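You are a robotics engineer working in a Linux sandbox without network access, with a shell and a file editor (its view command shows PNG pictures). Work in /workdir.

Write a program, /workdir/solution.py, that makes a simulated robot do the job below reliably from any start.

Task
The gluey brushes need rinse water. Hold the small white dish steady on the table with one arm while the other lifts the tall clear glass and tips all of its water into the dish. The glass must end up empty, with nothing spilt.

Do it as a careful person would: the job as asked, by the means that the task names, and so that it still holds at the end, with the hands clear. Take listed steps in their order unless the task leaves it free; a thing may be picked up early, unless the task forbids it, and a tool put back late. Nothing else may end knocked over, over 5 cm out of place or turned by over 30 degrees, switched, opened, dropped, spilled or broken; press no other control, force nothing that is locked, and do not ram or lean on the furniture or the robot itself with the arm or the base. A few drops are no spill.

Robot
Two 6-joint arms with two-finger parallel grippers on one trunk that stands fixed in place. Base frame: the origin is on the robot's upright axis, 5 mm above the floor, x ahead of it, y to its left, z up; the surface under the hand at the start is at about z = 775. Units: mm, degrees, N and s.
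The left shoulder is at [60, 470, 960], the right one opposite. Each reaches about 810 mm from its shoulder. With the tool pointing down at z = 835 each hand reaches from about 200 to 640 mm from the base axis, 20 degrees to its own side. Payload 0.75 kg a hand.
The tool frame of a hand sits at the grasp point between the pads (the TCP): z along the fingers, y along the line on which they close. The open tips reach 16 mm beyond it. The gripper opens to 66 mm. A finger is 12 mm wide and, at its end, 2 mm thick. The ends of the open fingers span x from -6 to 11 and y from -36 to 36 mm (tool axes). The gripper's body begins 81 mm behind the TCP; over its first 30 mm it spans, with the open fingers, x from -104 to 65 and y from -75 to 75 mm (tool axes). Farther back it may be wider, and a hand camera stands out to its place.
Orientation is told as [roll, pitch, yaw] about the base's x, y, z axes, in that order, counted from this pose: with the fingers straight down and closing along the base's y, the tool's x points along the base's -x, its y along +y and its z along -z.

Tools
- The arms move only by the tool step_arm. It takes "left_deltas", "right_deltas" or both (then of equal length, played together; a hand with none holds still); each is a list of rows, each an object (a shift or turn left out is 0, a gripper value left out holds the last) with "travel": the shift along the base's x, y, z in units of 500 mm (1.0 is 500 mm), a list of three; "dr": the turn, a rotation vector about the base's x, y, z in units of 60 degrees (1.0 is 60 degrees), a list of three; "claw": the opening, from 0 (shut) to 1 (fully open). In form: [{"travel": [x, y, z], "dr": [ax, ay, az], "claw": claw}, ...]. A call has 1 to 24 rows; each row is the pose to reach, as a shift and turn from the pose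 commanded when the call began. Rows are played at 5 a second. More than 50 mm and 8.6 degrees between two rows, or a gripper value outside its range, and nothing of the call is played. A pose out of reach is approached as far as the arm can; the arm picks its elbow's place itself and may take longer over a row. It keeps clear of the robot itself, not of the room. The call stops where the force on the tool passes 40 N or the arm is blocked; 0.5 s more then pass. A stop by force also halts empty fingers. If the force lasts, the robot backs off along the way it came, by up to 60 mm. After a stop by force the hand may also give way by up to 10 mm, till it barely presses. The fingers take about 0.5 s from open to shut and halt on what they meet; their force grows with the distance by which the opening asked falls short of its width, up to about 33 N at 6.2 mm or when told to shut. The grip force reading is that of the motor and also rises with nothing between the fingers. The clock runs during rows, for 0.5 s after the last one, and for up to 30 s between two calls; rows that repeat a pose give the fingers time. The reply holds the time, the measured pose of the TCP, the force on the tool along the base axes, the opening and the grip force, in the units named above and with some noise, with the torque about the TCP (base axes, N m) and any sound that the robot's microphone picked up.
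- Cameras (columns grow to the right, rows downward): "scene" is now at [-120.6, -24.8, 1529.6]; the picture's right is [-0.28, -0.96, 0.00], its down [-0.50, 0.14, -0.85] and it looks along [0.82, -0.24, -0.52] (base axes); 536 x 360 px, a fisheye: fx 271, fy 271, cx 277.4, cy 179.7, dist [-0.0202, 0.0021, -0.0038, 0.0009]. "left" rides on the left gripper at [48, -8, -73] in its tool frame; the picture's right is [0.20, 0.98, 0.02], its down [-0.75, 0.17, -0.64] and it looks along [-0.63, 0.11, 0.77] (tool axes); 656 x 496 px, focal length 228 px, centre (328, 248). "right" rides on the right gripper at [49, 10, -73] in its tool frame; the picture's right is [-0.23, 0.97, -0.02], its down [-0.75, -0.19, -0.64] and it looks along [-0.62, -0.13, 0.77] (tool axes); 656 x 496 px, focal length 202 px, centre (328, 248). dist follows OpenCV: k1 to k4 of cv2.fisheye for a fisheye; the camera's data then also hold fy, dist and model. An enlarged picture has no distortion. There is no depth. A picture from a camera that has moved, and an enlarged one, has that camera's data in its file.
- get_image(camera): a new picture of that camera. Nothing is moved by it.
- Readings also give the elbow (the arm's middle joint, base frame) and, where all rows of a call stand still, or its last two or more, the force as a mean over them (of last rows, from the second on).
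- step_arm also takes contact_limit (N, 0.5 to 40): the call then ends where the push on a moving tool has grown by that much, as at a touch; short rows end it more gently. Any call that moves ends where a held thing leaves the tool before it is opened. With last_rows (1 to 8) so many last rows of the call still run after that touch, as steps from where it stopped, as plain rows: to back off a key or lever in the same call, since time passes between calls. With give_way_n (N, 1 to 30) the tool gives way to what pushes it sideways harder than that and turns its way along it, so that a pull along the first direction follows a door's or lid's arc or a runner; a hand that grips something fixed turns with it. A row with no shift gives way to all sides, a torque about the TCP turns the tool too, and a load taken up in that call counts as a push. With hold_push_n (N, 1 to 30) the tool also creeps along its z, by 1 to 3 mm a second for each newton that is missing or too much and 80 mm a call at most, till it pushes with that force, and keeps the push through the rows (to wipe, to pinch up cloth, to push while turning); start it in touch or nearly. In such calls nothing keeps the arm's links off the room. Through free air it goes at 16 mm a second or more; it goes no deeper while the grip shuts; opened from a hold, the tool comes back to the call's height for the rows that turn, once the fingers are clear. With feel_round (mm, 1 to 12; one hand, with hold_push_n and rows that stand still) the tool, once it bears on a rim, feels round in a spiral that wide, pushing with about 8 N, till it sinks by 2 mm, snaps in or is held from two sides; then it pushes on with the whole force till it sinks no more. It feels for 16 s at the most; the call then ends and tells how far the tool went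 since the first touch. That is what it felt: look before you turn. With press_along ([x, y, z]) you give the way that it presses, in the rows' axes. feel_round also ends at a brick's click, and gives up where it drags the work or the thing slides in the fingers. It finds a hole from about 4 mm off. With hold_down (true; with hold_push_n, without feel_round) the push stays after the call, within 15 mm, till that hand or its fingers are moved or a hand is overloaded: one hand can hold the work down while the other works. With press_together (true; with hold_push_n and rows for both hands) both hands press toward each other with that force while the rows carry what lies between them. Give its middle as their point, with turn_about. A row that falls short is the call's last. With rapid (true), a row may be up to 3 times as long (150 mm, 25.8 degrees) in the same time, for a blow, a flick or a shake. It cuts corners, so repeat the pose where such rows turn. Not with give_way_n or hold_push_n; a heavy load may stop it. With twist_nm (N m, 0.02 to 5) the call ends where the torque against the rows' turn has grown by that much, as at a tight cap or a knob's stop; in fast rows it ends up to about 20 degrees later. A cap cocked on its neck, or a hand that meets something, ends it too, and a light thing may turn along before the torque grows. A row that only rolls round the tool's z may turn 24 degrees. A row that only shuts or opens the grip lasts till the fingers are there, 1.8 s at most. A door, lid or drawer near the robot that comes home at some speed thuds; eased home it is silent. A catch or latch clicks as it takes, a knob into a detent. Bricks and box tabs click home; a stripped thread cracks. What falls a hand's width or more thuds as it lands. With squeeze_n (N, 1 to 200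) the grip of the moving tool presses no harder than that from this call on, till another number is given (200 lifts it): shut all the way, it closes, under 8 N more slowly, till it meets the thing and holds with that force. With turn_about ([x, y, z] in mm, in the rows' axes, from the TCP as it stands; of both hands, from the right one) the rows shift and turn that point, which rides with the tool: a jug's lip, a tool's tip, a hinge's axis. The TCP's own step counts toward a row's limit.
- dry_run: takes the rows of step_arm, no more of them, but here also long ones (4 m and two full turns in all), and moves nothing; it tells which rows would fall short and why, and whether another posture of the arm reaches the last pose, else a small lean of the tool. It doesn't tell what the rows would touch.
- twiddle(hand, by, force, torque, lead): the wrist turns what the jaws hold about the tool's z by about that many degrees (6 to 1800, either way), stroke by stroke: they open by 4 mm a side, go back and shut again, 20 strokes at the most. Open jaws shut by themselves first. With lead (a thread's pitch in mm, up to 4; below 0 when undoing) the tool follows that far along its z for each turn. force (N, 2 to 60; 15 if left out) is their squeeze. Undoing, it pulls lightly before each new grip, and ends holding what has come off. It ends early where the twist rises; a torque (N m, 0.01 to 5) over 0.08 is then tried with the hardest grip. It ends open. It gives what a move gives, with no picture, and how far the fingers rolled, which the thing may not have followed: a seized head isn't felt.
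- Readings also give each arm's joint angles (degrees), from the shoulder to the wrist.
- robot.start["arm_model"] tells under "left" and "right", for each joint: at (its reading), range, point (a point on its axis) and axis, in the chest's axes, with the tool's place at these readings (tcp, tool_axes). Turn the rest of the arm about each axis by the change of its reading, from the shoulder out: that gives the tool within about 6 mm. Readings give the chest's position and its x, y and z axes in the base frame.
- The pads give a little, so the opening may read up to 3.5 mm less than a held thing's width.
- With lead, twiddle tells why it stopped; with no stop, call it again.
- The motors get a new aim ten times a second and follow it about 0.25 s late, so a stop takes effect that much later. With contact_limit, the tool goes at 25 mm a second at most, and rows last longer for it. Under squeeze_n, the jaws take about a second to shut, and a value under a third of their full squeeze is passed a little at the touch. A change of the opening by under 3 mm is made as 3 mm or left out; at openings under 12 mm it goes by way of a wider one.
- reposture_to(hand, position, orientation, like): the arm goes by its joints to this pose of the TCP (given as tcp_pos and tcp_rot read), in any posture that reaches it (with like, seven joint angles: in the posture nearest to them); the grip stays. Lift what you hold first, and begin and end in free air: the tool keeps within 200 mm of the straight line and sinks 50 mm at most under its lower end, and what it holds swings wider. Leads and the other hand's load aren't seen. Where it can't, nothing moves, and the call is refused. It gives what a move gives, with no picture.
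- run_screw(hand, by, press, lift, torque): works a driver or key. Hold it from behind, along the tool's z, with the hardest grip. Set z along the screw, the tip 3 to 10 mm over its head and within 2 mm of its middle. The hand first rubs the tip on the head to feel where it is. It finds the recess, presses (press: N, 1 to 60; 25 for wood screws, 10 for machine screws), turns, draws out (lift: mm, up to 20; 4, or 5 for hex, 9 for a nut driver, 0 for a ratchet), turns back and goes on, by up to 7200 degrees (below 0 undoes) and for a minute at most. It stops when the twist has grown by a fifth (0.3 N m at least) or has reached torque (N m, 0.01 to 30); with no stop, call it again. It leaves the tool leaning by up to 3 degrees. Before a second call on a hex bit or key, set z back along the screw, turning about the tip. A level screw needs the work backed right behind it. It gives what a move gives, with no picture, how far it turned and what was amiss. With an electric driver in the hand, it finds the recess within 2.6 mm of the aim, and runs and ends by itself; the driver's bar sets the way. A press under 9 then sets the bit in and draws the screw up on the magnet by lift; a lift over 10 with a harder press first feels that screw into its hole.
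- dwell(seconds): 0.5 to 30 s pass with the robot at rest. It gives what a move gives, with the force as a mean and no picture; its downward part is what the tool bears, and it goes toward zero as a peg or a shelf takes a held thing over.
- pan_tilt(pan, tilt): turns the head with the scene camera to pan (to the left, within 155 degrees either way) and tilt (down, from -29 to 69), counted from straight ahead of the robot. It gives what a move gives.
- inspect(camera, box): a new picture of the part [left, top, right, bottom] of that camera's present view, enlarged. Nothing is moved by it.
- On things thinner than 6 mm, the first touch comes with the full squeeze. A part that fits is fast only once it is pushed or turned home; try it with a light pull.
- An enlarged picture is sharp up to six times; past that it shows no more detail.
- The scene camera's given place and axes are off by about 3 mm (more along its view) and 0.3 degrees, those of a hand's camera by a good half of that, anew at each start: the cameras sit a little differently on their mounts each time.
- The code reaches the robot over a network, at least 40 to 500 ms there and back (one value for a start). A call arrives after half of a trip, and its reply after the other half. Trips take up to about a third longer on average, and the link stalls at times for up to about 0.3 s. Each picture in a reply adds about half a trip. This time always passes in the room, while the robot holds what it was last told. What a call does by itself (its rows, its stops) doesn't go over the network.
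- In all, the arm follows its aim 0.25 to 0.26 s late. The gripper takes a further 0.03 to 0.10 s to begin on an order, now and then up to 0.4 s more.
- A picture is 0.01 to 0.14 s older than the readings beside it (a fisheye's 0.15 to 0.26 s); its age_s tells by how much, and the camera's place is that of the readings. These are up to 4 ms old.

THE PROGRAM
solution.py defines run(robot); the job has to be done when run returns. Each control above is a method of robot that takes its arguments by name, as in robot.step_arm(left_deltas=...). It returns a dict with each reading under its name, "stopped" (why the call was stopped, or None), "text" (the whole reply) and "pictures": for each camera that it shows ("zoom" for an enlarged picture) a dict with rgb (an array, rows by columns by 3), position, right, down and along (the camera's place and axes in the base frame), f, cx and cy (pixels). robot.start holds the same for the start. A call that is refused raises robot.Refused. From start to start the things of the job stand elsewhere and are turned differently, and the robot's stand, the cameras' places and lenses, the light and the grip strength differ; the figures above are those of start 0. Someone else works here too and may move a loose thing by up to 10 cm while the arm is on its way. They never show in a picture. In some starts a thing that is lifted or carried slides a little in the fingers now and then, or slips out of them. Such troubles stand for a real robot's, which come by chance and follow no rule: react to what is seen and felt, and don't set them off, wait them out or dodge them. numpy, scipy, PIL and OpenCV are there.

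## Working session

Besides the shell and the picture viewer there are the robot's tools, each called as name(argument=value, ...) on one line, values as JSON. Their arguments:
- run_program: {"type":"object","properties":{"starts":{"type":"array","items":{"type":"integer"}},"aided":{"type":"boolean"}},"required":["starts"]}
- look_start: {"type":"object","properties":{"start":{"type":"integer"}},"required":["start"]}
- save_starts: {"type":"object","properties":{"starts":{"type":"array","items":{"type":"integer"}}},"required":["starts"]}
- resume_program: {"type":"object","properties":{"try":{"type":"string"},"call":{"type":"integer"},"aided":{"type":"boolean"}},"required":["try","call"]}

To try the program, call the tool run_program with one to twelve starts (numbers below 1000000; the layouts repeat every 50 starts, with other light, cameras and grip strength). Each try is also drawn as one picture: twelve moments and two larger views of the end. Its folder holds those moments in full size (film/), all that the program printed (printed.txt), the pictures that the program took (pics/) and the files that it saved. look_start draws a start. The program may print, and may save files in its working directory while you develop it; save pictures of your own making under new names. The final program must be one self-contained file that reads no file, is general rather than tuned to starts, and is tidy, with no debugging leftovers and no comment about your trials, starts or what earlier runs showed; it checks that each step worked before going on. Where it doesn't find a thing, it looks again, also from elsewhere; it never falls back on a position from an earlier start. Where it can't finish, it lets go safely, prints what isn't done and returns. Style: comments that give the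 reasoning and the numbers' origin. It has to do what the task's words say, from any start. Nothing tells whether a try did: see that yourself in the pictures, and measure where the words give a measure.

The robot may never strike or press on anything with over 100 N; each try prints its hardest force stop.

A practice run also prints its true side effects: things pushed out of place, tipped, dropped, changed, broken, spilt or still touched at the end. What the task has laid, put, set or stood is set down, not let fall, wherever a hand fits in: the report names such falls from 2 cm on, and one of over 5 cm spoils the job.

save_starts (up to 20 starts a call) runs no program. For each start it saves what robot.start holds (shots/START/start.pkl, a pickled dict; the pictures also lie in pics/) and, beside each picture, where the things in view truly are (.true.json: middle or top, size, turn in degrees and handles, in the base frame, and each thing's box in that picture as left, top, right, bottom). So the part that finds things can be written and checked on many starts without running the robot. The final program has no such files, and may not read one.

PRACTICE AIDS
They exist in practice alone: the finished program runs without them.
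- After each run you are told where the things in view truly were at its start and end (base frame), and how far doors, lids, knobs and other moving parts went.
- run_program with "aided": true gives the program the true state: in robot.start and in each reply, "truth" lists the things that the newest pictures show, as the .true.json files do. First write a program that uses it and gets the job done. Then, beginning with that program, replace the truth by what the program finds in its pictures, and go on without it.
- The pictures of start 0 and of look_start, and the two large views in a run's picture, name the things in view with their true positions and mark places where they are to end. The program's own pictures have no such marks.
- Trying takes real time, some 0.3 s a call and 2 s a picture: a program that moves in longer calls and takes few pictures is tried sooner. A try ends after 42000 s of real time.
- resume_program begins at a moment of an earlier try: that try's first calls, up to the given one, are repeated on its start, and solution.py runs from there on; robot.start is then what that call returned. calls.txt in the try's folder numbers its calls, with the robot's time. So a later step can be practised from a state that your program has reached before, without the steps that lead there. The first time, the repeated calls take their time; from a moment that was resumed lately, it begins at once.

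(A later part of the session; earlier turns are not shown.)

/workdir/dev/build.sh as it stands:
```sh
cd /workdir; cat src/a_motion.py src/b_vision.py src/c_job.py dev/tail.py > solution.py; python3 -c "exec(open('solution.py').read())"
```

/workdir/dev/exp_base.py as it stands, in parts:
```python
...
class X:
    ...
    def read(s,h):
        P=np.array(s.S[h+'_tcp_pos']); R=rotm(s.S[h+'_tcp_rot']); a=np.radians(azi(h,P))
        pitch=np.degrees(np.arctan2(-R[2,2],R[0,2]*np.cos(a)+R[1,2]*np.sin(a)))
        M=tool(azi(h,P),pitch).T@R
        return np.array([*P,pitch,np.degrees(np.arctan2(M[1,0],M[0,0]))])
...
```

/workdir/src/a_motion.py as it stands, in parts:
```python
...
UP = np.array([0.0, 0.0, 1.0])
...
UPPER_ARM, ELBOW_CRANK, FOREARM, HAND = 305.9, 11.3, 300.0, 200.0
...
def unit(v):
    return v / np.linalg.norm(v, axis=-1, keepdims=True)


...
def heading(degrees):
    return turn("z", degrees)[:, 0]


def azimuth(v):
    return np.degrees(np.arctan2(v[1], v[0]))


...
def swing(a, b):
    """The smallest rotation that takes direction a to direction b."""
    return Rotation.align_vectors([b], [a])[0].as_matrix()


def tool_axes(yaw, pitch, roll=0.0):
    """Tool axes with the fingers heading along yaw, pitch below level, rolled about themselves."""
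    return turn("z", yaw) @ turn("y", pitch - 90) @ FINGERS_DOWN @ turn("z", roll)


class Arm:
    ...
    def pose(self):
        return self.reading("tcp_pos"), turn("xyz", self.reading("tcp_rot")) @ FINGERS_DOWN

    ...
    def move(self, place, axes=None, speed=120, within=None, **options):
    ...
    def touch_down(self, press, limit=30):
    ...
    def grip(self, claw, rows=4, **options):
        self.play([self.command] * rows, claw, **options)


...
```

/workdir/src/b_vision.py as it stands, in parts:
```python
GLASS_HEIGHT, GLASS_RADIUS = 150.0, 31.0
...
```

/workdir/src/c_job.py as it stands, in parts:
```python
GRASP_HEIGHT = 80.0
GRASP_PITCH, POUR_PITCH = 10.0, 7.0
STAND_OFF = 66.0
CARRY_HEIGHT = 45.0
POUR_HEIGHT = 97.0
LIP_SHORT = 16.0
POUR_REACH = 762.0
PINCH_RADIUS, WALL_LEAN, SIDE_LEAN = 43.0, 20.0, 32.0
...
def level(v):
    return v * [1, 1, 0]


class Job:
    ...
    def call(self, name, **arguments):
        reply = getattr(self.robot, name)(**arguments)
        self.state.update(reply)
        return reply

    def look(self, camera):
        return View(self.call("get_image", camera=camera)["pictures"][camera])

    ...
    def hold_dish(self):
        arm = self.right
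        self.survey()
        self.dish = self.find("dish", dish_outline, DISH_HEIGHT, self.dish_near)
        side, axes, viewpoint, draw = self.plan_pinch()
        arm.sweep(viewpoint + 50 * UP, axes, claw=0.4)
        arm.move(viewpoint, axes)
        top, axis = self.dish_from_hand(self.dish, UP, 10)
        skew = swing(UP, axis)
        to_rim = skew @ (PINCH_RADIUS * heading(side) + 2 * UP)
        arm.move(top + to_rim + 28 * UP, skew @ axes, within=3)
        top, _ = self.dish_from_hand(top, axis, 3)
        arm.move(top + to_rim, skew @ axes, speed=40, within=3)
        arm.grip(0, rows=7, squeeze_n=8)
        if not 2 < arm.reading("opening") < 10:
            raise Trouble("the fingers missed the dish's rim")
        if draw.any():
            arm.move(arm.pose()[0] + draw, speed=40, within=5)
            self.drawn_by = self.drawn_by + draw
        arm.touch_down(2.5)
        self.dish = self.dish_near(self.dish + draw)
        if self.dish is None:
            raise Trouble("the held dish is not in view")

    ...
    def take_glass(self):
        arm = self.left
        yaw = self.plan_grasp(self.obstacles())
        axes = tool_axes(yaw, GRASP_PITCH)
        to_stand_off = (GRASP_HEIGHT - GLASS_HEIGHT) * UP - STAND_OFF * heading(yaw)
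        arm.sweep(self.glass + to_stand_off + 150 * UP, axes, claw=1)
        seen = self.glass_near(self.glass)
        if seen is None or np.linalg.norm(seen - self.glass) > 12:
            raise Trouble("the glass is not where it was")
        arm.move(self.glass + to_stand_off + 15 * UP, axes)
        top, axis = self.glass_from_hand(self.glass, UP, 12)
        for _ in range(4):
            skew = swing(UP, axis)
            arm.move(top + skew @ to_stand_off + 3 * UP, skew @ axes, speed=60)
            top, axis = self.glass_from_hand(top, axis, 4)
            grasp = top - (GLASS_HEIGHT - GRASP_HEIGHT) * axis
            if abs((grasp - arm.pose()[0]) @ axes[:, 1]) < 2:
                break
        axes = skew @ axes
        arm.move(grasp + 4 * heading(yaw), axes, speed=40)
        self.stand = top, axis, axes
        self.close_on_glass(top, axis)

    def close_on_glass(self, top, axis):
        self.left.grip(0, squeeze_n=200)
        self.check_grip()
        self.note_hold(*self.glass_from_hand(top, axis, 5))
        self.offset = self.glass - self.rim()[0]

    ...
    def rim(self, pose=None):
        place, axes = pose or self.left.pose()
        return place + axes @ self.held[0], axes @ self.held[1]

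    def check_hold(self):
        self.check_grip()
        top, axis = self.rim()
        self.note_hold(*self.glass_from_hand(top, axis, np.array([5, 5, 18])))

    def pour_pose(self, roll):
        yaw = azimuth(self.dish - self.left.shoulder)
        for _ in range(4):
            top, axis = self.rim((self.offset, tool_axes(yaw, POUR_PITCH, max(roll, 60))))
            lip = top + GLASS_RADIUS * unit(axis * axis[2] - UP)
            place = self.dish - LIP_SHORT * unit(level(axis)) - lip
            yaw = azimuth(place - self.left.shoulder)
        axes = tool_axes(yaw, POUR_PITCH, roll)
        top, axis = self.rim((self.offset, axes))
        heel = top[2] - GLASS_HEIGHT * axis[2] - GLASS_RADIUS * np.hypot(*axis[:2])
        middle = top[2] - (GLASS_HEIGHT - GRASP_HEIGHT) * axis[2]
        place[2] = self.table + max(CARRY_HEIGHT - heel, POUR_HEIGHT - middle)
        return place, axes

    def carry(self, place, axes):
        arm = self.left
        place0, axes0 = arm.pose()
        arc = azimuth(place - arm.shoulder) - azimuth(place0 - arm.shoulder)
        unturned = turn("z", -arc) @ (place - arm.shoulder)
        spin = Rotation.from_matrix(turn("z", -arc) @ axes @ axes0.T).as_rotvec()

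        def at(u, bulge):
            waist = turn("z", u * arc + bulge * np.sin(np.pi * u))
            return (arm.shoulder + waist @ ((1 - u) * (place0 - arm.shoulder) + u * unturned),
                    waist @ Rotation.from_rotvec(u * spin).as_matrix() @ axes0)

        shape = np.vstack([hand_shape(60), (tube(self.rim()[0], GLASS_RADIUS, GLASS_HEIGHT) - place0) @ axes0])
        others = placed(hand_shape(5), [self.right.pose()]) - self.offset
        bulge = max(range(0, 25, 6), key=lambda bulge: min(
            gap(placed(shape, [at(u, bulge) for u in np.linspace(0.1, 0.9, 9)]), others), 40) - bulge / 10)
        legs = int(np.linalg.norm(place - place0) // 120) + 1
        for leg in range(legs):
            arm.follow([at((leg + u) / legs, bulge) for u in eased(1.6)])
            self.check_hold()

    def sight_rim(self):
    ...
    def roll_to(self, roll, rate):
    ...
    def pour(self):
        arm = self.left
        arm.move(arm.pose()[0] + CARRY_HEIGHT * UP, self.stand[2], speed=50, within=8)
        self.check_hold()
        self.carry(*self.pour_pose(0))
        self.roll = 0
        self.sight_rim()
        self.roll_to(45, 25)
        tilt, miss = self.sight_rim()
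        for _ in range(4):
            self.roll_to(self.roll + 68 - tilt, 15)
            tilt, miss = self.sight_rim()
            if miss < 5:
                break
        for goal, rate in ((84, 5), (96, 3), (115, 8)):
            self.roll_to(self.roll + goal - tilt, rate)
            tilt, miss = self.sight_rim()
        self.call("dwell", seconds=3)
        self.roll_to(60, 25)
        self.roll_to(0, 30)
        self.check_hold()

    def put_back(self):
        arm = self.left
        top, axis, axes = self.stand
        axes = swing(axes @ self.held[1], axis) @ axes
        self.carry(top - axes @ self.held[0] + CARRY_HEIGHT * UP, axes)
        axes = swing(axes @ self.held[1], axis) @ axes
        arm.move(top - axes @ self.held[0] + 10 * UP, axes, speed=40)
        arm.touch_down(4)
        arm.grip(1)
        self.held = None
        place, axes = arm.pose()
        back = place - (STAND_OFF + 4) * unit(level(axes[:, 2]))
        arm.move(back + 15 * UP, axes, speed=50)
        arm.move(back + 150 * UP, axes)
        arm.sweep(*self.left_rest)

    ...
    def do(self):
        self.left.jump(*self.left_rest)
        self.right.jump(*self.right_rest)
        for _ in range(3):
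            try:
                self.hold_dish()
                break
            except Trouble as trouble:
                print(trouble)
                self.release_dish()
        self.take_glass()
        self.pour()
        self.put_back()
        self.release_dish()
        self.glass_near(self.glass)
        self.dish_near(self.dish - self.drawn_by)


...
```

View /workdir/dev/m1.png

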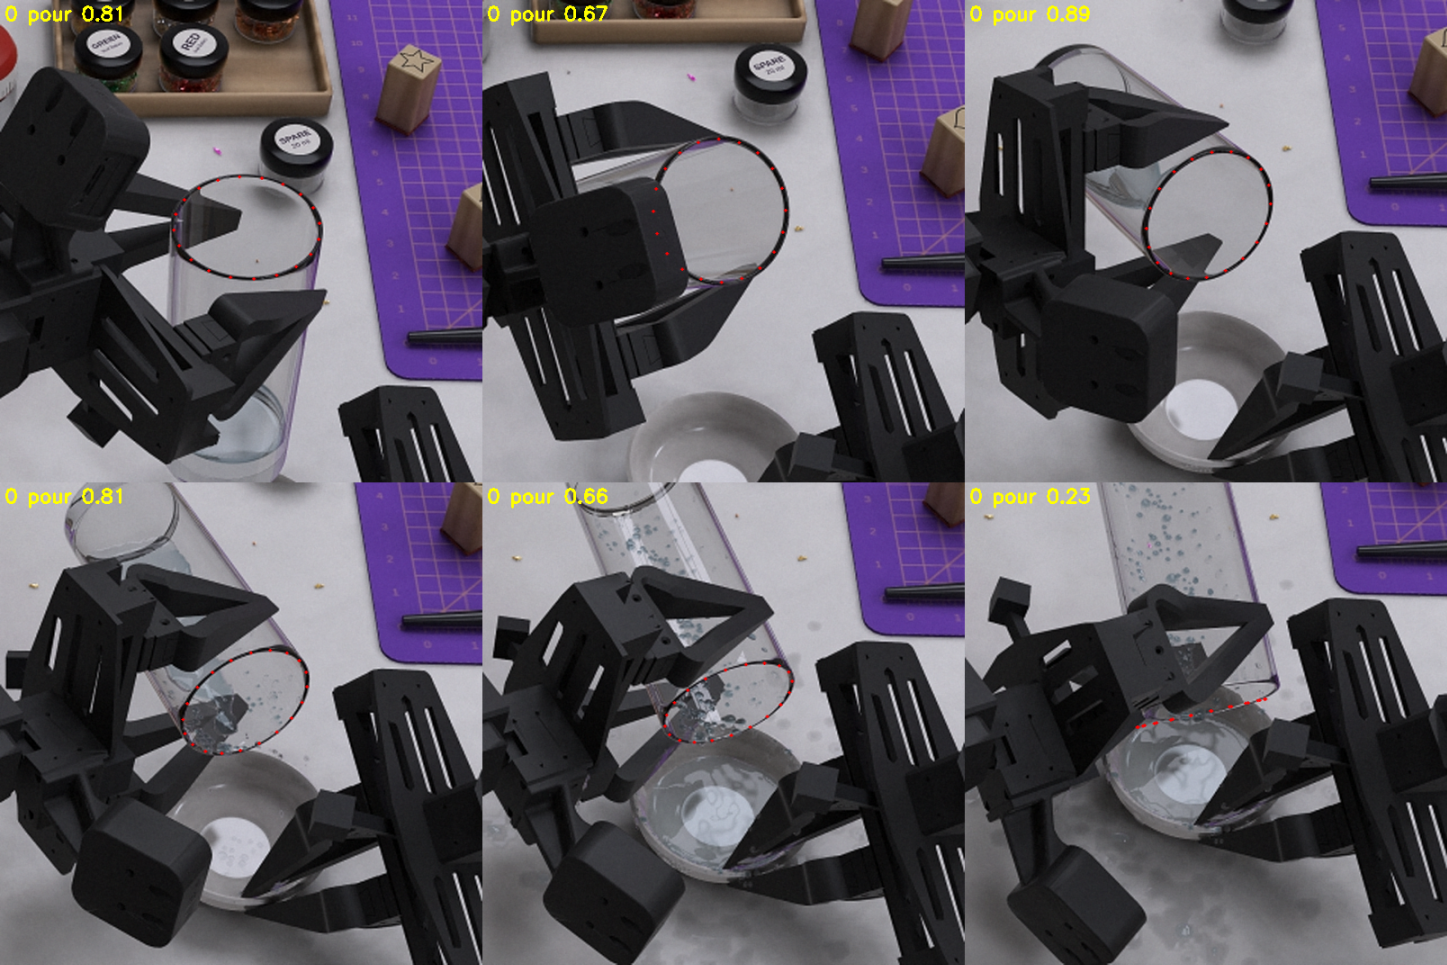

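```bash
cd /workdir && python3 - <<'EOF'
import pickle
L=pickle.load(open('runs/009_start0/log.pkl','rb'))
last=None
for e in L:
    if e['call'] not in('fit','move','trouble') and e['n']>43:
        print(e['n'],e['state']['time'],[{k:v for k,v in t.items() if k not in('box','size','name','handles')} for t in e['T'].values()][:1],[l for l in e['text'].split('\n') if 'sound' in l or 'hear' in l])
print(e['T'])
EOF
ls runs/009_start0 runs/009_start0/film; tail -5 runs/009_start0/printed.txt | cut -c1-300
```

```text
44 64.6 [{'centre': [458.0, -101.0, 877.0], 'yaw': -80.0, 'tilt': 68, 'foot_top_z': [809.0, 945.0], 'at': 44}] []
45 69.8 [{'centre': [459.0, -107.0, 870.0], 'yaw': -75.0, 'tilt': 84, 'foot_top_z': [819.0, 922.0], 'at': 45}] []
46 69.8 [{'centre': [459.0, -107.0, 870.0], 'yaw': -75.0, 'tilt': 84, 'foot_top_z': [819.0, 922.0], 'at': 46}] []
47 75.9 [{'centre': [454.0, -111.0, 873.0], 'yaw': -69.0, 'tilt': 96, 'foot_top_z': [822.0, 925.0], 'at': 47}] []
48 75.9 [{'centre': [454.0, -111.0, 873.0], 'yaw': -69.0, 'tilt': 96, 'foot_top_z': [822.0, 925.0], 'at': 48}] []
49 80.1 [{'centre': [441.0, -125.0, 878.0], 'yaw': -60.0, 'tilt': 114, 'foot_top_z': [807.0, 950.0], 'at': 49}] []
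50 80.1 [{'centre': [441.0, -125.0, 878.0], 'yaw': -60.0, 'tilt': 114, 'foot_top_z': [807.0, 950.0], 'at': 50}] []
{'tall glass': {'name': 'tall glass', 'centre': [441.0, -125.0, 878.0], 'size': [64.0, 62.0, 150.0], 'yaw': -60.0, 'tilt': 114, 'foot_top_z': [807.0, 950.0], 'at': 50}, 'small dish': {'name': 'small dish', 'centre': [376.0, -137.0, 790.0], 'size': [90.0, 88.0, 29.0], 'yaw': 86.0, 'tilt': 1, 'foot_top_z': [775.0, 806.0], 'at': 50}}
runs/009_start0:
calls.txt
film
film.png
log.pkl
pics
printed.txt
solution.py

runs/009_start0/film:
00_0s.png
01_5s.png
02_16s.png
03_22s.png
04_28s.png
05_33s.png
06_44s.png
07_50s.png
08_57s.png
09_65s.png
10_76s.png
11_81s.png
CRASH Trouble("the glass's mouth is not in view") [('do', 655), ('pour', 613), ('sight_rim', 579)]
```

View /workdir/runs/009_start0/film.png

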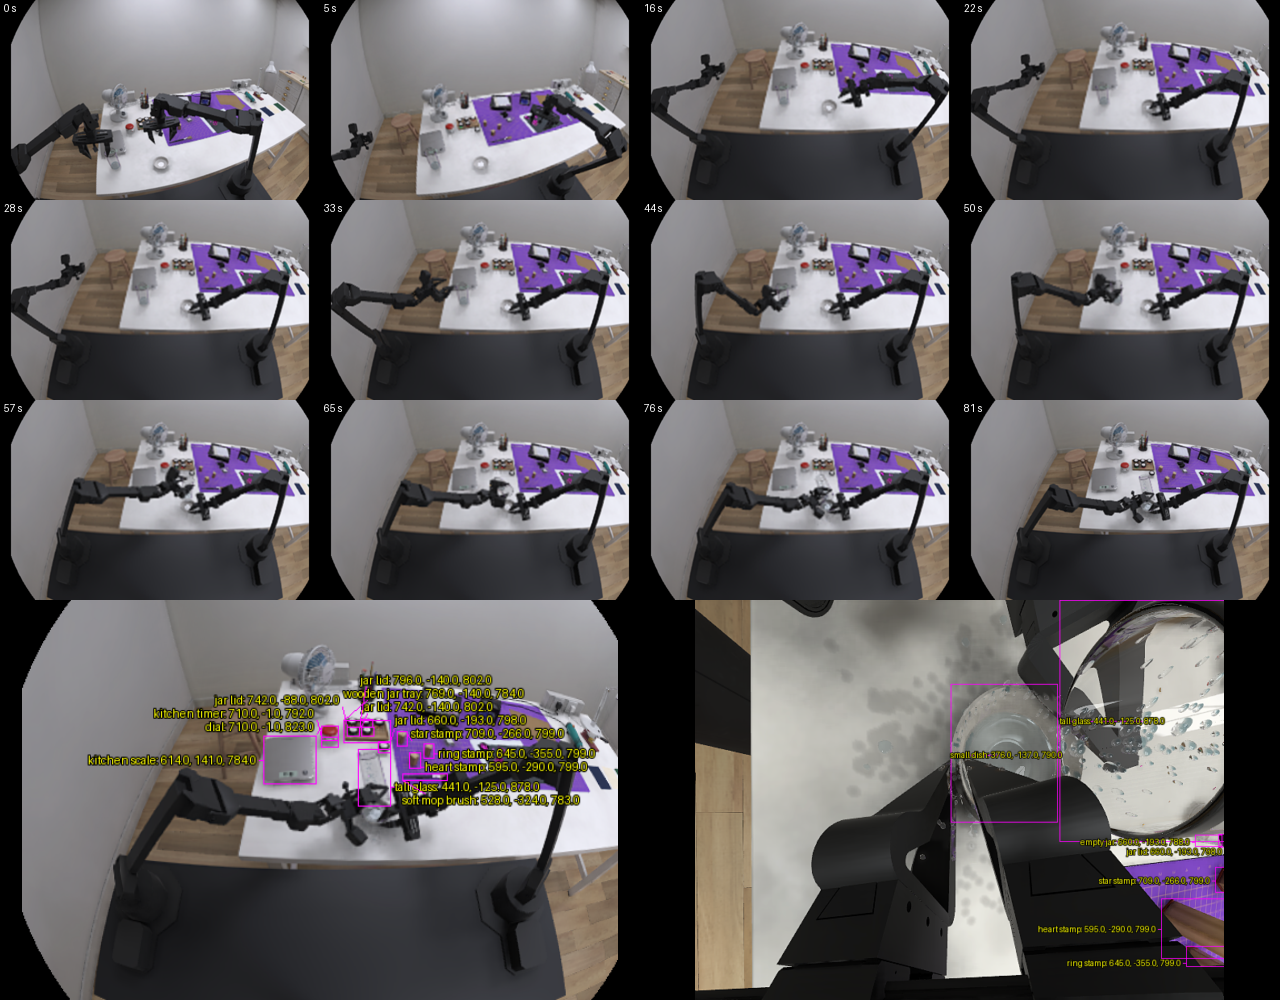

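```bash
cd /workdir && python3 - <<'EOF'
s=open('src/c_job.py').read()
s=s.replace("POUR_HEIGHT = 97.0\n","LIP_HEIGHT = 41.0\nWRIST_HEIGHT = 140.0\n").replace("POUR_REACH = 762.0","POUR_REACH = 720.0").replace("GRASP_PITCH, POUR_PITCH = 10.0, 7.0","GRASP_PITCH = 10.0")
a=s.index("    def pour_pose"); b=s.index("    def carry")
s=s[:a]+'''    def pour_pose(self, roll):
        yaw, pitch = azimuth(self.dish - self.left.shoulder), GRASP_PITCH
        heel_room = np.interp(roll, [55, 80], [CARRY_HEIGHT, 22])
        for _ in range(4):
            top, axis = self.rim((self.offset, tool_axes(yaw, pitch, max(roll, 60))))
            lip = top + GLASS_RADIUS * unit(axis * axis[2] - UP)
            place = self.dish - LIP_SHORT * unit(level(axis)) - lip
            top, axis = self.rim((self.offset, tool_axes(yaw, pitch, roll)))
            lip_height = max(LIP_HEIGHT, heel_room + GLASS_HEIGHT * axis[2])
            place[2] = self.table + lip_height + GLASS_RADIUS * np.hypot(*axis[:2]) - top[2]
            yaw = azimuth(place - self.left.shoulder)
            pitch = np.degrees(np.arcsin((self.table + WRIST_HEIGHT - place[2] - self.offset[2]) / HAND))
        return place, tool_axes(yaw, pitch, roll)

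'''+s[b:]
s=s.replace("""        to_rim = skew @ (PINCH_RADIUS * heading(side) + 2 * UP)""","""        to_rim = skew @ (PINCH_RADIUS * heading(side) + 6 * heading(side + 90) + 2 * UP)""")
s=s.replace("touch_down(2.5)","touch_down(1.5)")
s=s.replace("grasp + 4 * heading(yaw)","grasp")
s=s.replace("""        arm.move(arm.pose()[0] + CARRY_HEIGHT * UP, self.stand[2], speed=50, within=8)
        self.check_hold()
""","""        for _ in range(3):
            arm.move(arm.pose()[0] + CARRY_HEIGHT * UP, self.stand[2], speed=50, within=8)
            self.check_hold()
            if self.held[0] @ self.held[1] > GLASS_HEIGHT - GRASP_HEIGHT - 14:
                break
            self.set_down()
            top, axis = self.rim()
            arm.move(top - (GLASS_HEIGHT - GRASP_HEIGHT) * axis, speed=30)
            self.close_on_glass(top, axis)
""")
s=s.replace("""        for goal, rate in ((84, 5), (96, 3), (115, 8)):
            self.roll_to(self.roll + goal - tilt, rate)
            tilt, miss = self.sight_rim()
        self.call("dwell", seconds=3)
""","""        for goal, rate in ((79, 5), (84, 2), (88, 1), (92, 1), (98, 3)):
            self.roll_to(self.roll + goal - tilt, rate)
            self.look("right")
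            tilt, miss = self.sight_rim()
        self.roll_to(self.roll + 110 - tilt, 6)
        self.call("dwell", seconds=3)
        self.look("right")
""")
a=s.index("    def put_back"); b=s.index("        place, axes = arm.pose()\n        back")
s=s[:a]+'''    def standing_pose(self, height):
        top, axis, axes = self.stand
        axes = swing(axes @ self.held[1], axis) @ axes
        return top - axes @ self.held[0] + height * UP, axes

    def set_down(self):
        self.left.move(*self.standing_pose(8), speed=40)
        self.left.touch_down(3)
        self.left.grip(1)

    def put_back(self):
        arm = self.left
        self.carry(*self.standing_pose(CARRY_HEIGHT))
        self.set_down()
        self.held = None
'''+s[b:]
open('src/c_job.py','w').write(s)
EOF
sed -i 's/s\[h+._opening.\],T)/s[h+"_opening"],s[h+"_gripper_force"],T)/' dev/log.py; sh dev/build.sh
```

```text
(no output)
```

run_program(starts=[0,2], aided=true)

```text
start 0: the program ran to its end; ended at 149 s after 88 calls; force stops 0; side effects: something was spilt; picture: runs/010_start0/film.png
truly, at the start (base frame, mm): tall glass middle [410.0, 122.0, 850.0], turned -63.0 degrees; small dish middle [373.0, -145.0, 790.0], turned 79.0 degrees; soft mop brush middle [528.0, -324.0, 783.0], turned -170.0 degrees; heart stamp middle [595.0, -290.0, 799.0], turned -149.0 degrees; jar lid middle [660.0, -193.0, 798.0], turned -65.0 degrees
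truly, at the end (base frame, mm): tall glass middle [410.0, 121.0, 850.0], turned -68.0 degrees; small dish middle [377.0, -144.0, 790.0], turned 77.0 degrees; soft mop brush middle [528.0, -324.0, 783.0], turned -170.0 degrees; heart stamp middle [595.0, -290.0, 799.0], turned -149.0 degrees; ring stamp middle [645.0, -355.0, 799.0], turned -20.0 degrees; magenta flake jar middle [606.0, -645.0, 792.0], turned -92.0 degrees
truly, parts that move: dial turns from 0 (shut) to 355 (open) degrees: 0 at the start, 0 to 0 on the way, 0 at the end; kitchen scale tare button slides from 0 (shut) to 2 (open) mm: -0 at the start, -0 to -0 on the way, -0 at the end

start 2: the program ran to its end; ended at 130 s after 97 calls; force stops 0; side effects: something was spilt; picture: runs/010_start2/film.png
truly, at the start (base frame, mm): tall glass middle [394.0, 107.0, 857.0], turned 48.0 degrees; small dish middle [444.0, -87.0, 797.0], turned -167.0 degrees; soft mop brush middle [632.0, -247.0, 790.0], turned -165.0 degrees; heart stamp middle [684.0, -193.0, 807.0], turned -50.0 degrees
truly, at the end (base frame, mm): tall glass middle [400.0, 111.0, 857.0], turned 43.0 degrees; small dish middle [377.0, -146.0, 797.0], turned -165.0 degrees; kitchen scale middle [707.0, 234.0, 791.0], turned -99.0 degrees; soft mop brush middle [632.0, -247.0, 790.0], turned -165.0 degrees
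truly, parts that move: kitchen scale tare button slides from 0 (shut) to 2 (open) mm: -0 at the start, -0 to -0 on the way, -0 at the end; dial turns from 0 (shut) to 355 (open) degrees: 0 at the start, 0 to 0 on the way, 0 at the end
the dish is not where it was
```

```bash
cd /workdir && ls && ls dev src runs | head -120 && wc -l src/*.py dev/*.py && cat src/a_motion.py
```

```text
dev
pics
runs
shots
solution.py
src
start0
dev:
a.py
build.sh
data.py
exp_base.py
fits.py
lib.py
log.py
m1.png
m2.png
m3.png
mont.py
moves.py
study.py
summ.py
survey.py
t1.py
t2.py
t3.py
t4.py
t5.py
tail.py
vt.py

runs:
003_start0
004_start0
005_start0
006_start0
006_start1
006_start2
006_start3
006_start5
006_start6
007_start19
007_start38
008_start0
008_start12
008_start18
008_start19
008_start24
008_start28
008_start32
008_start6
009_start0
010_start0
010_start2

src:
a_motion.py
b_vision.py
c_job.py
  176 src/a_motion.py
  148 src/b_vision.py
  355 src/c_job.py
   35 dev/a.py
   16 dev/data.py
   84 dev/exp_base.py
   10 dev/fits.py
   42 dev/lib.py
   23 dev/log.py
   15 dev/mont.py
    7 dev/moves.py
   38 dev/study.py
    7 dev/summ.py
   49 dev/survey.py
    7 dev/t1.py
   13 dev/t2.py
   25 dev/t3.py
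   19 dev/t4.py
   10 dev/t5.py
   39 dev/tail.py
   11 dev/vt.py
 1129 total
import cv2
import numpy as np
from scipy.spatial import cKDTree
from scipy.spatial.transform import Rotation

UP = np.array([0.0, 0.0, 1.0])
FINGERS_DOWN = np.diag([-1.0, 1.0, -1.0])
UPPER_ARM, ELBOW_CRANK, FOREARM, HAND = 305.9, 11.3, 300.0, 200.0


class Trouble(Exception):
    """A step did not work."""


def unit(v):
    return v / np.linalg.norm(v, axis=-1, keepdims=True)


def turn(axis, degrees):
    return Rotation.from_euler(axis, degrees, degrees=True).as_matrix()


def heading(degrees):
    return turn("z", degrees)[:, 0]


def azimuth(v):
    return np.degrees(np.arctan2(v[1], v[0]))


def angle_between(a, b):
    return np.degrees(np.arccos(np.clip(a @ b, -1, 1)))


def swing(a, b):
    """The smallest rotation that takes direction a to direction b."""
    return Rotation.align_vectors([b], [a])[0].as_matrix()


def tool_axes(yaw, pitch, roll=0.0):
    """Tool axes with the fingers heading along yaw, pitch below level, rolled about themselves."""
    return turn("z", yaw) @ turn("y", pitch - 90) @ FINGERS_DOWN @ turn("z", roll)


class Arm:
    def __init__(self, rig, side):
        self.rig, self.side = rig, side
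        self.shoulder = np.array([60.0, 470.0 if side == "left" else -470.0, 960.0])
        self.bend = -1 if side == "left" else 1
        self.command = None
        self.lag = {1: np.array([-0.3, 0.5, -0.6, -0.3, 0.0, -0.6]),
                    -1: np.array([0.3, 2.0, 0.7, 0.3, 0.6, 0.6])}

    def reading(self, name):
        return np.array(self.rig.state[f"{self.side}_{name}"])

    def pose(self):
        return self.reading("tcp_pos"), turn("xyz", self.reading("tcp_rot")) @ FINGERS_DOWN

    def joints_for(self, place, axes):
        wrist = place - HAND * axes[:, 2] - self.shoulder
        span = min(np.linalg.norm(wrist), UPPER_ARM + FOREARM - 1)
        at_elbow = np.arccos((UPPER_ARM**2 + FOREARM**2 - span**2) / (2 * UPPER_ARM * FOREARM))
        at_shoulder = np.arccos((UPPER_ARM**2 + span**2 - FOREARM**2) / (2 * UPPER_ARM * span))
        waist = azimuth(wrist)
        shoulder = angle_between(unit(wrist), UP) - np.degrees(at_shoulder) - ELBOW_CRANK
        elbow = 180 + ELBOW_CRANK - np.degrees(at_elbow)
        rest = turn("ZY", [waist, shoulder + elbow - 90]).T @ axes @ tool_axes(0, 0).T
        s = self.bend
        return np.array([waist, shoulder, elbow,
                         azimuth([-s * rest[2, 0], s * rest[1, 0]]),
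                         s * np.degrees(np.arccos(np.clip(rest[0, 0], -1, 1))),
                         azimuth([s * rest[0, 2], s * rest[0, 1]])])

    def pose_at(self, joints):
        waist, shoulder, elbow = joints[:3]
        forearm = turn("ZY", [waist, shoulder + elbow - 90])
        axes = forearm @ turn("XYX", joints[3:]) @ tool_axes(0, 0)
        upper = turn("ZY", [waist, shoulder + ELBOW_CRANK])[:, 2]
        return self.shoulder + UPPER_ARM * upper + FOREARM * forearm[:, 0] + HAND * axes[:, 2], axes

    def jump(self, place, axes):
        joints = self.joints_for(place, axes)
        like = np.insert(joints * [self.bend, 1, 1, self.bend, 1, self.bend], 2, 0)
        angles = Rotation.from_matrix(axes @ FINGERS_DOWN).as_euler("xyz", degrees=True)
        reply = self.rig.call("reposture_to", hand=self.side, position=list(map(float, place)),
                              orientation=angles.tolist(), like=like.tolist())
        self.command = joints
        self.check(reply)

    def check(self, reply):
        if reply["stopped"] or "out of reach" in reply["text"]:
            self.command = self.joints_for(*self.pose())
            raise Trouble(f"the {self.side} arm stopped: {reply['stopped'] or 'out of reach'}")

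    def rows(self, poses, claw=None):
        place0, axes0 = self.pose_at(self.command)
        rows = []
        for place, axes in poses:
            spin = Rotation.from_matrix(axes @ axes0.T).as_rotvec(degrees=True)
            rows.append({"travel": ((place - place0) / 500).tolist(), "dr": (spin / 60).tolist()})
            if claw is not None:
                rows[-1]["claw"] = claw
        return {f"{self.side}_deltas": rows}

    def reaches(self, poses):
        joints = np.array([self.joints_for(*pose) for pose in poses])
        bend = self.bend * joints[:, 4]
        if joints[:, 1].max() > 68 or joints[:, 2].min() < 32 or bend.min() < 12 or bend.max() > 100:
            return False
        if np.abs(joints[:, [3, 5]]).max() > 165:
            return False
        return "fall short" not in self.rig.robot.dry_run(**self.rows(poses))["text"]

    def play(self, commands, claw=None, **options):
        for first in range(0, len(commands), 24):
            batch = commands[first:first + 24]
            rows = self.rows(map(self.pose_at, batch), claw)
            reply = self.rig.call("step_arm", **rows, **options)
            self.command = batch[-1]
            self.check(reply)

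    def follow(self, poses, **options):
        start = self.joints_for(*self.pose())
        at, lag, way = start, start - self.command, np.zeros(6)
        commands = [self.command]
        for pose in list(poses) + [poses[-1]]:
            step = self.joints_for(*pose) - at
            step[np.abs(step) < [0.08, 0.12, 0.15, 0.5, 0.3, 0.5]] = 0
            at = at + step
            way = np.where(step != 0, np.sign(step), way)
            wanted = np.select([way > 0, way < 0], [self.lag[1], self.lag[-1]], lag)
            lag = lag + np.clip(wanted - lag, -1.2, 1.2)
            (place0, axes0), (place1, axes1) = self.pose_at(commands[-1]), self.pose_at(at - lag)
            parts = max(np.linalg.norm(place1 - place0) / 45,
                        np.degrees(Rotation.from_matrix(axes1 @ axes0.T).magnitude()) / 8)
            commands.extend(np.linspace(commands[-1], at - lag, int(parts) + 2)[1:])
        self.play(commands[1:], **options)
        end = self.joints_for(*self.pose())
        stuck = np.abs(end - start) < 0.06
        seen = end - self.command - way * stuck * [0.1, 0.3, 0.3, 0.2, 0.2, 0.2]
        for sign in (1, -1):
            self.lag[sign] = np.where(way == sign, seen, self.lag[sign])

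    def move(self, place, axes=None, speed=120, within=None, **options):
        axes = self.pose()[1] if axes is None else axes
        for _ in range(5):
            place0, axes0 = self.pose()
            spin = Rotation.from_matrix(axes @ axes0.T).as_rotvec()
            length = max(np.linalg.norm(place - place0), HAND * np.linalg.norm(spin))
            self.follow([(place0 + u * (place - place0), Rotation.from_rotvec(u * spin).as_matrix() @ axes0)
                         for u in eased(length / speed)], **options)
            if within is None or np.linalg.norm(self.pose()[0] - place) < within:
                break

    def sweep(self, place, axes, **options):
        start, goal = self.joints_for(*self.pose()), self.joints_for(place, axes)
        seconds = max(np.linalg.norm(place - self.pose()[0]) / 150, np.abs(goal - start).max() / 30)
        self.follow([self.pose_at(start + u * (goal - start)) for u in eased(seconds)], **options)

    def touch_down(self, press, limit=30):
        place, axes = self.pose_at(self.command)
        height = self.pose()[0][2]
        for depth in np.arange(3, limit, 3):
            self.play([self.joints_for(place - depth * UP, axes)] * 2)
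            if self.pose()[0][2] - (height - depth) > press:
                return
        raise Trouble(f"the {self.side} hand did not feel the table")

    def grip(self, claw, rows=4, **options):
        self.play([self.command] * rows, claw, **options)


def eased(seconds):
    rows = max(3, int(np.ceil(5 * seconds)))
    return (1 - np.cos(np.pi * np.arange(1, rows + 1) / rows)) / 2
```

```bash
cd /workdir && cat src/b_vision.py
```

```text
GLASS_HEIGHT, GLASS_RADIUS = 150.0, 31.0
DISH_HEIGHT = 29.0
DISH_PROFILE = np.array([[43.6, 29.0], [44.5, 27.5], [42.5, 20.0], [38.5, 12.0], [31.0, 5.0]])
EDGE_SIGMA, GRAIN = 1.2, 4


class View:
    def __init__(self, picture):
        self.picture = picture
        self.position = np.array(picture["position"])
        self.axes = np.array([picture["right"], picture["down"], picture["along"]])
        self.grey = picture["rgb"].astype(np.float32).mean(axis=2) + 20

    def project(self, points):
        x, y, z = np.moveaxis((points - self.position) @ self.axes.T, -1, 0)
        scale = self.picture["f"] / np.maximum(z, 1)
        if self.picture.get("model") == "fisheye":
            off_axis = np.maximum(np.hypot(x, y), 1e-6)
            angle = np.arctan2(off_axis, z)
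            bent = angle * np.polyval([*self.picture["dist"][::-1], 1], angle**2)
            scale = self.picture["f"] * bent / off_axis
        return np.stack([self.picture["cx"] + scale * x, self.picture["cy"] + scale * y], axis=-1)

    def pixels_per_mm(self, point):
        return self.picture["f"] / ((point - self.position) @ self.axes[2])


def sample(image, pixels):
    return cv2.remap(image, pixels.astype(np.float32), None, cv2.INTER_LINEAR)


def any_edge(view, width):
    smooth = cv2.GaussianBlur(np.log(view.grey), (0, 0), EDGE_SIGMA)
    dx, dy = (cv2.Sobel(smooth, cv2.CV_32F, *order, scale=1 / 8) for order in ((1, 0), (0, 1)))
    crest = cv2.Canny(np.int16(dx * 2e4), np.int16(dy * 2e4), 1, 1, L2gradient=True) > 0
    grain = max(GRAIN * np.percentile(np.hypot(dx, dy), 30), 0.004)
    weight = crest / (dx**2 + dy**2 + grain**2) * width * np.sqrt(2 * np.pi)
    field = cv2.GaussianBlur(np.float32(np.dstack([(dx**2 - dy**2) * weight, 2 * dx * dy * weight])), (0, 0), width)

    def score(pixels, normals):
        nx, ny = np.moveaxis(normals, -1, 0)
        found = sample(field, pixels)
        return np.tanh(np.maximum(found[..., 0] * (nx**2 - ny**2) + found[..., 1] * 2 * nx * ny, -0.2))
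    return score


def outermost_edge(view, width):
    edge = any_edge(view, width)
    return lambda pixels, normals: (edge(pixels, normals)
                                    - 0.7 * np.maximum(edge(pixels + 3 * width * normals, normals), 0))


def contrast(view, width):
    grey = cv2.GaussianBlur(view.grey, (0, 0), 0.7 * width)

    def step(pixels, normals):
        outside, inside = (sample(grey, pixels + side * width * normals) for side in (1, -1))
        return (outside - inside) / (outside + inside + 1) * (np.minimum(outside, inside) > 19)
    return step


def strong_edge(view, width):
    step = contrast(view, width)
    return lambda pixels, normals: np.tanh(np.abs(step(pixels, normals)) / 0.1)


def dark_band_edge(view, width):
    step = contrast(view, width)
    return lambda pixels, normals: np.tanh(np.maximum(step(pixels, normals), 0) / 0.2)


def ring(radius, strokes, height=0.0):
    angle = np.linspace(np.pi, -np.pi, strokes + 1)
    return np.stack([radius * np.cos(angle), radius * np.sin(angle), np.full_like(angle, height)], axis=1)


def dish_outline(eye):
    rings = np.vstack([ring(radius, 72, height - DISH_HEIGHT) for radius, height in DISH_PROFILE])
    seen = (rings - eye)[:, :2] * (eye[2] / (eye[2] - rings[:, 2:]))
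    hull = cv2.convexHull(seen.astype(np.float32), returnPoints=False)[:, 0]
    return [rings[np.append(hull, hull[0])]]


def rim_outline(eye):
    order = 1 if eye[2] > 0 else -1
    return [ring(GLASS_RADIUS + 1, 48)[::order], ring(GLASS_RADIUS - 1, 48)[::-order]]


def glass_outline(eye):
    cosine = min(GLASS_RADIUS / eye[0], 1)
    radius, height = np.linspace([GLASS_RADIUS + 0.5, -5], [GLASS_RADIUS - 1, 5 - GLASS_HEIGHT], 27).T
    side = np.stack([radius * cosine, radius * np.sqrt(1 - cosine**2), height], axis=1)
    return [ring(GLASS_RADIUS, 44)[::1 if eye[2] > 0 else -1], side, side[::-1] * [1, -1, 1]]


def frames_facing(eye, tops, axes):
    across = unit(np.cross(axes, eye - tops))
    return np.stack([np.cross(across, axes), across, axes], axis=-2)


def trace(view, outline, tops, axes):
    frames = frames_facing(view.position, tops, axes)
    lines = outline(frames[0] @ (view.position - tops[0]))
    pixels = [view.project(tops[:, None] + line @ frames) for line in lines]
    strokes = np.hstack([np.diff(p, axis=1) for p in pixels])
    return np.hstack([(p[:, 1:] + p[:, :-1]) / 2 for p in pixels]), unit(strokes[..., ::-1] * [1, -1] + 1e-9)


def fit(view, stages, top, axis, spread, lean):
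    dice = np.random.default_rng(0)
    sideways = frames_facing(view.position, top, axis)[:2] * np.radians(lean)
    guesses = np.vstack([np.zeros(5), dice.normal(size=(6000, 5))])
    for outline, cue, width in stages:
        score = cue(view, max(width * view.pixels_per_mm(top), 1.0))
        for _ in range(7):
            tops, axes = top + guesses[:, :3] * spread, unit(axis + guesses[:, 3:] @ sideways)
            scores = score(*trace(view, outline, tops, axes)).mean(axis=1)
            ranks = np.argsort(0.0003 * width**2 * (guesses**2).sum(axis=1) - scores)[:50]
            best = guesses[ranks]
            a, b, c = best[dice.integers(len(best), size=(3, 500))]
            stir = dice.normal(size=a.shape) * 0.02
            stir[:, :3] += dice.normal(size=(len(a), 1)) * (top - view.position) / 400 / spread
            guesses = np.vstack([best, a + 0.6 * (b - c) + width * stir])
    return tops[ranks[0]], axes[ranks[0]], scores[ranks[0]]


DISH = [(dish_outline, any_edge, 4), (dish_outline, any_edge, 2),
        (dish_outline, strong_edge, 1.2), (dish_outline, strong_edge, 0.5)]
RIM = [(rim_outline, any_edge, 4), (rim_outline, any_edge, 2),
       (rim_outline, dark_band_edge, 1), (rim_outline, dark_band_edge, 0.5)]
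GLASS = [(glass_outline, any_edge, 4), (glass_outline, any_edge, 2)]
GLASS_FROM_ABOVE = GLASS + RIM[2:]
GLASS_FROM_SIDE = GLASS + [(glass_outline, outermost_edge, 0.9), (glass_outline, outermost_edge, 0.6)]


def scan(view, outline, middle, half):
    steps = np.arange(-half, half, 4.0)
    tops = middle + np.stack(np.meshgrid(steps, steps, [0]), axis=-1).reshape(-1, 3)
    tops = np.vstack([middle, tops])
    scores = any_edge(view, 2.0)(*trace(view, outline, tops, np.broadcast_to(UP, tops.shape))).mean(axis=1)
    found = []
    for _ in range(3):
        best = scores.argmax()
        found.append((scores[best], tops[best]))
        scores[np.linalg.norm(tops - tops[best], axis=1) < 30] = -1
    return found
```

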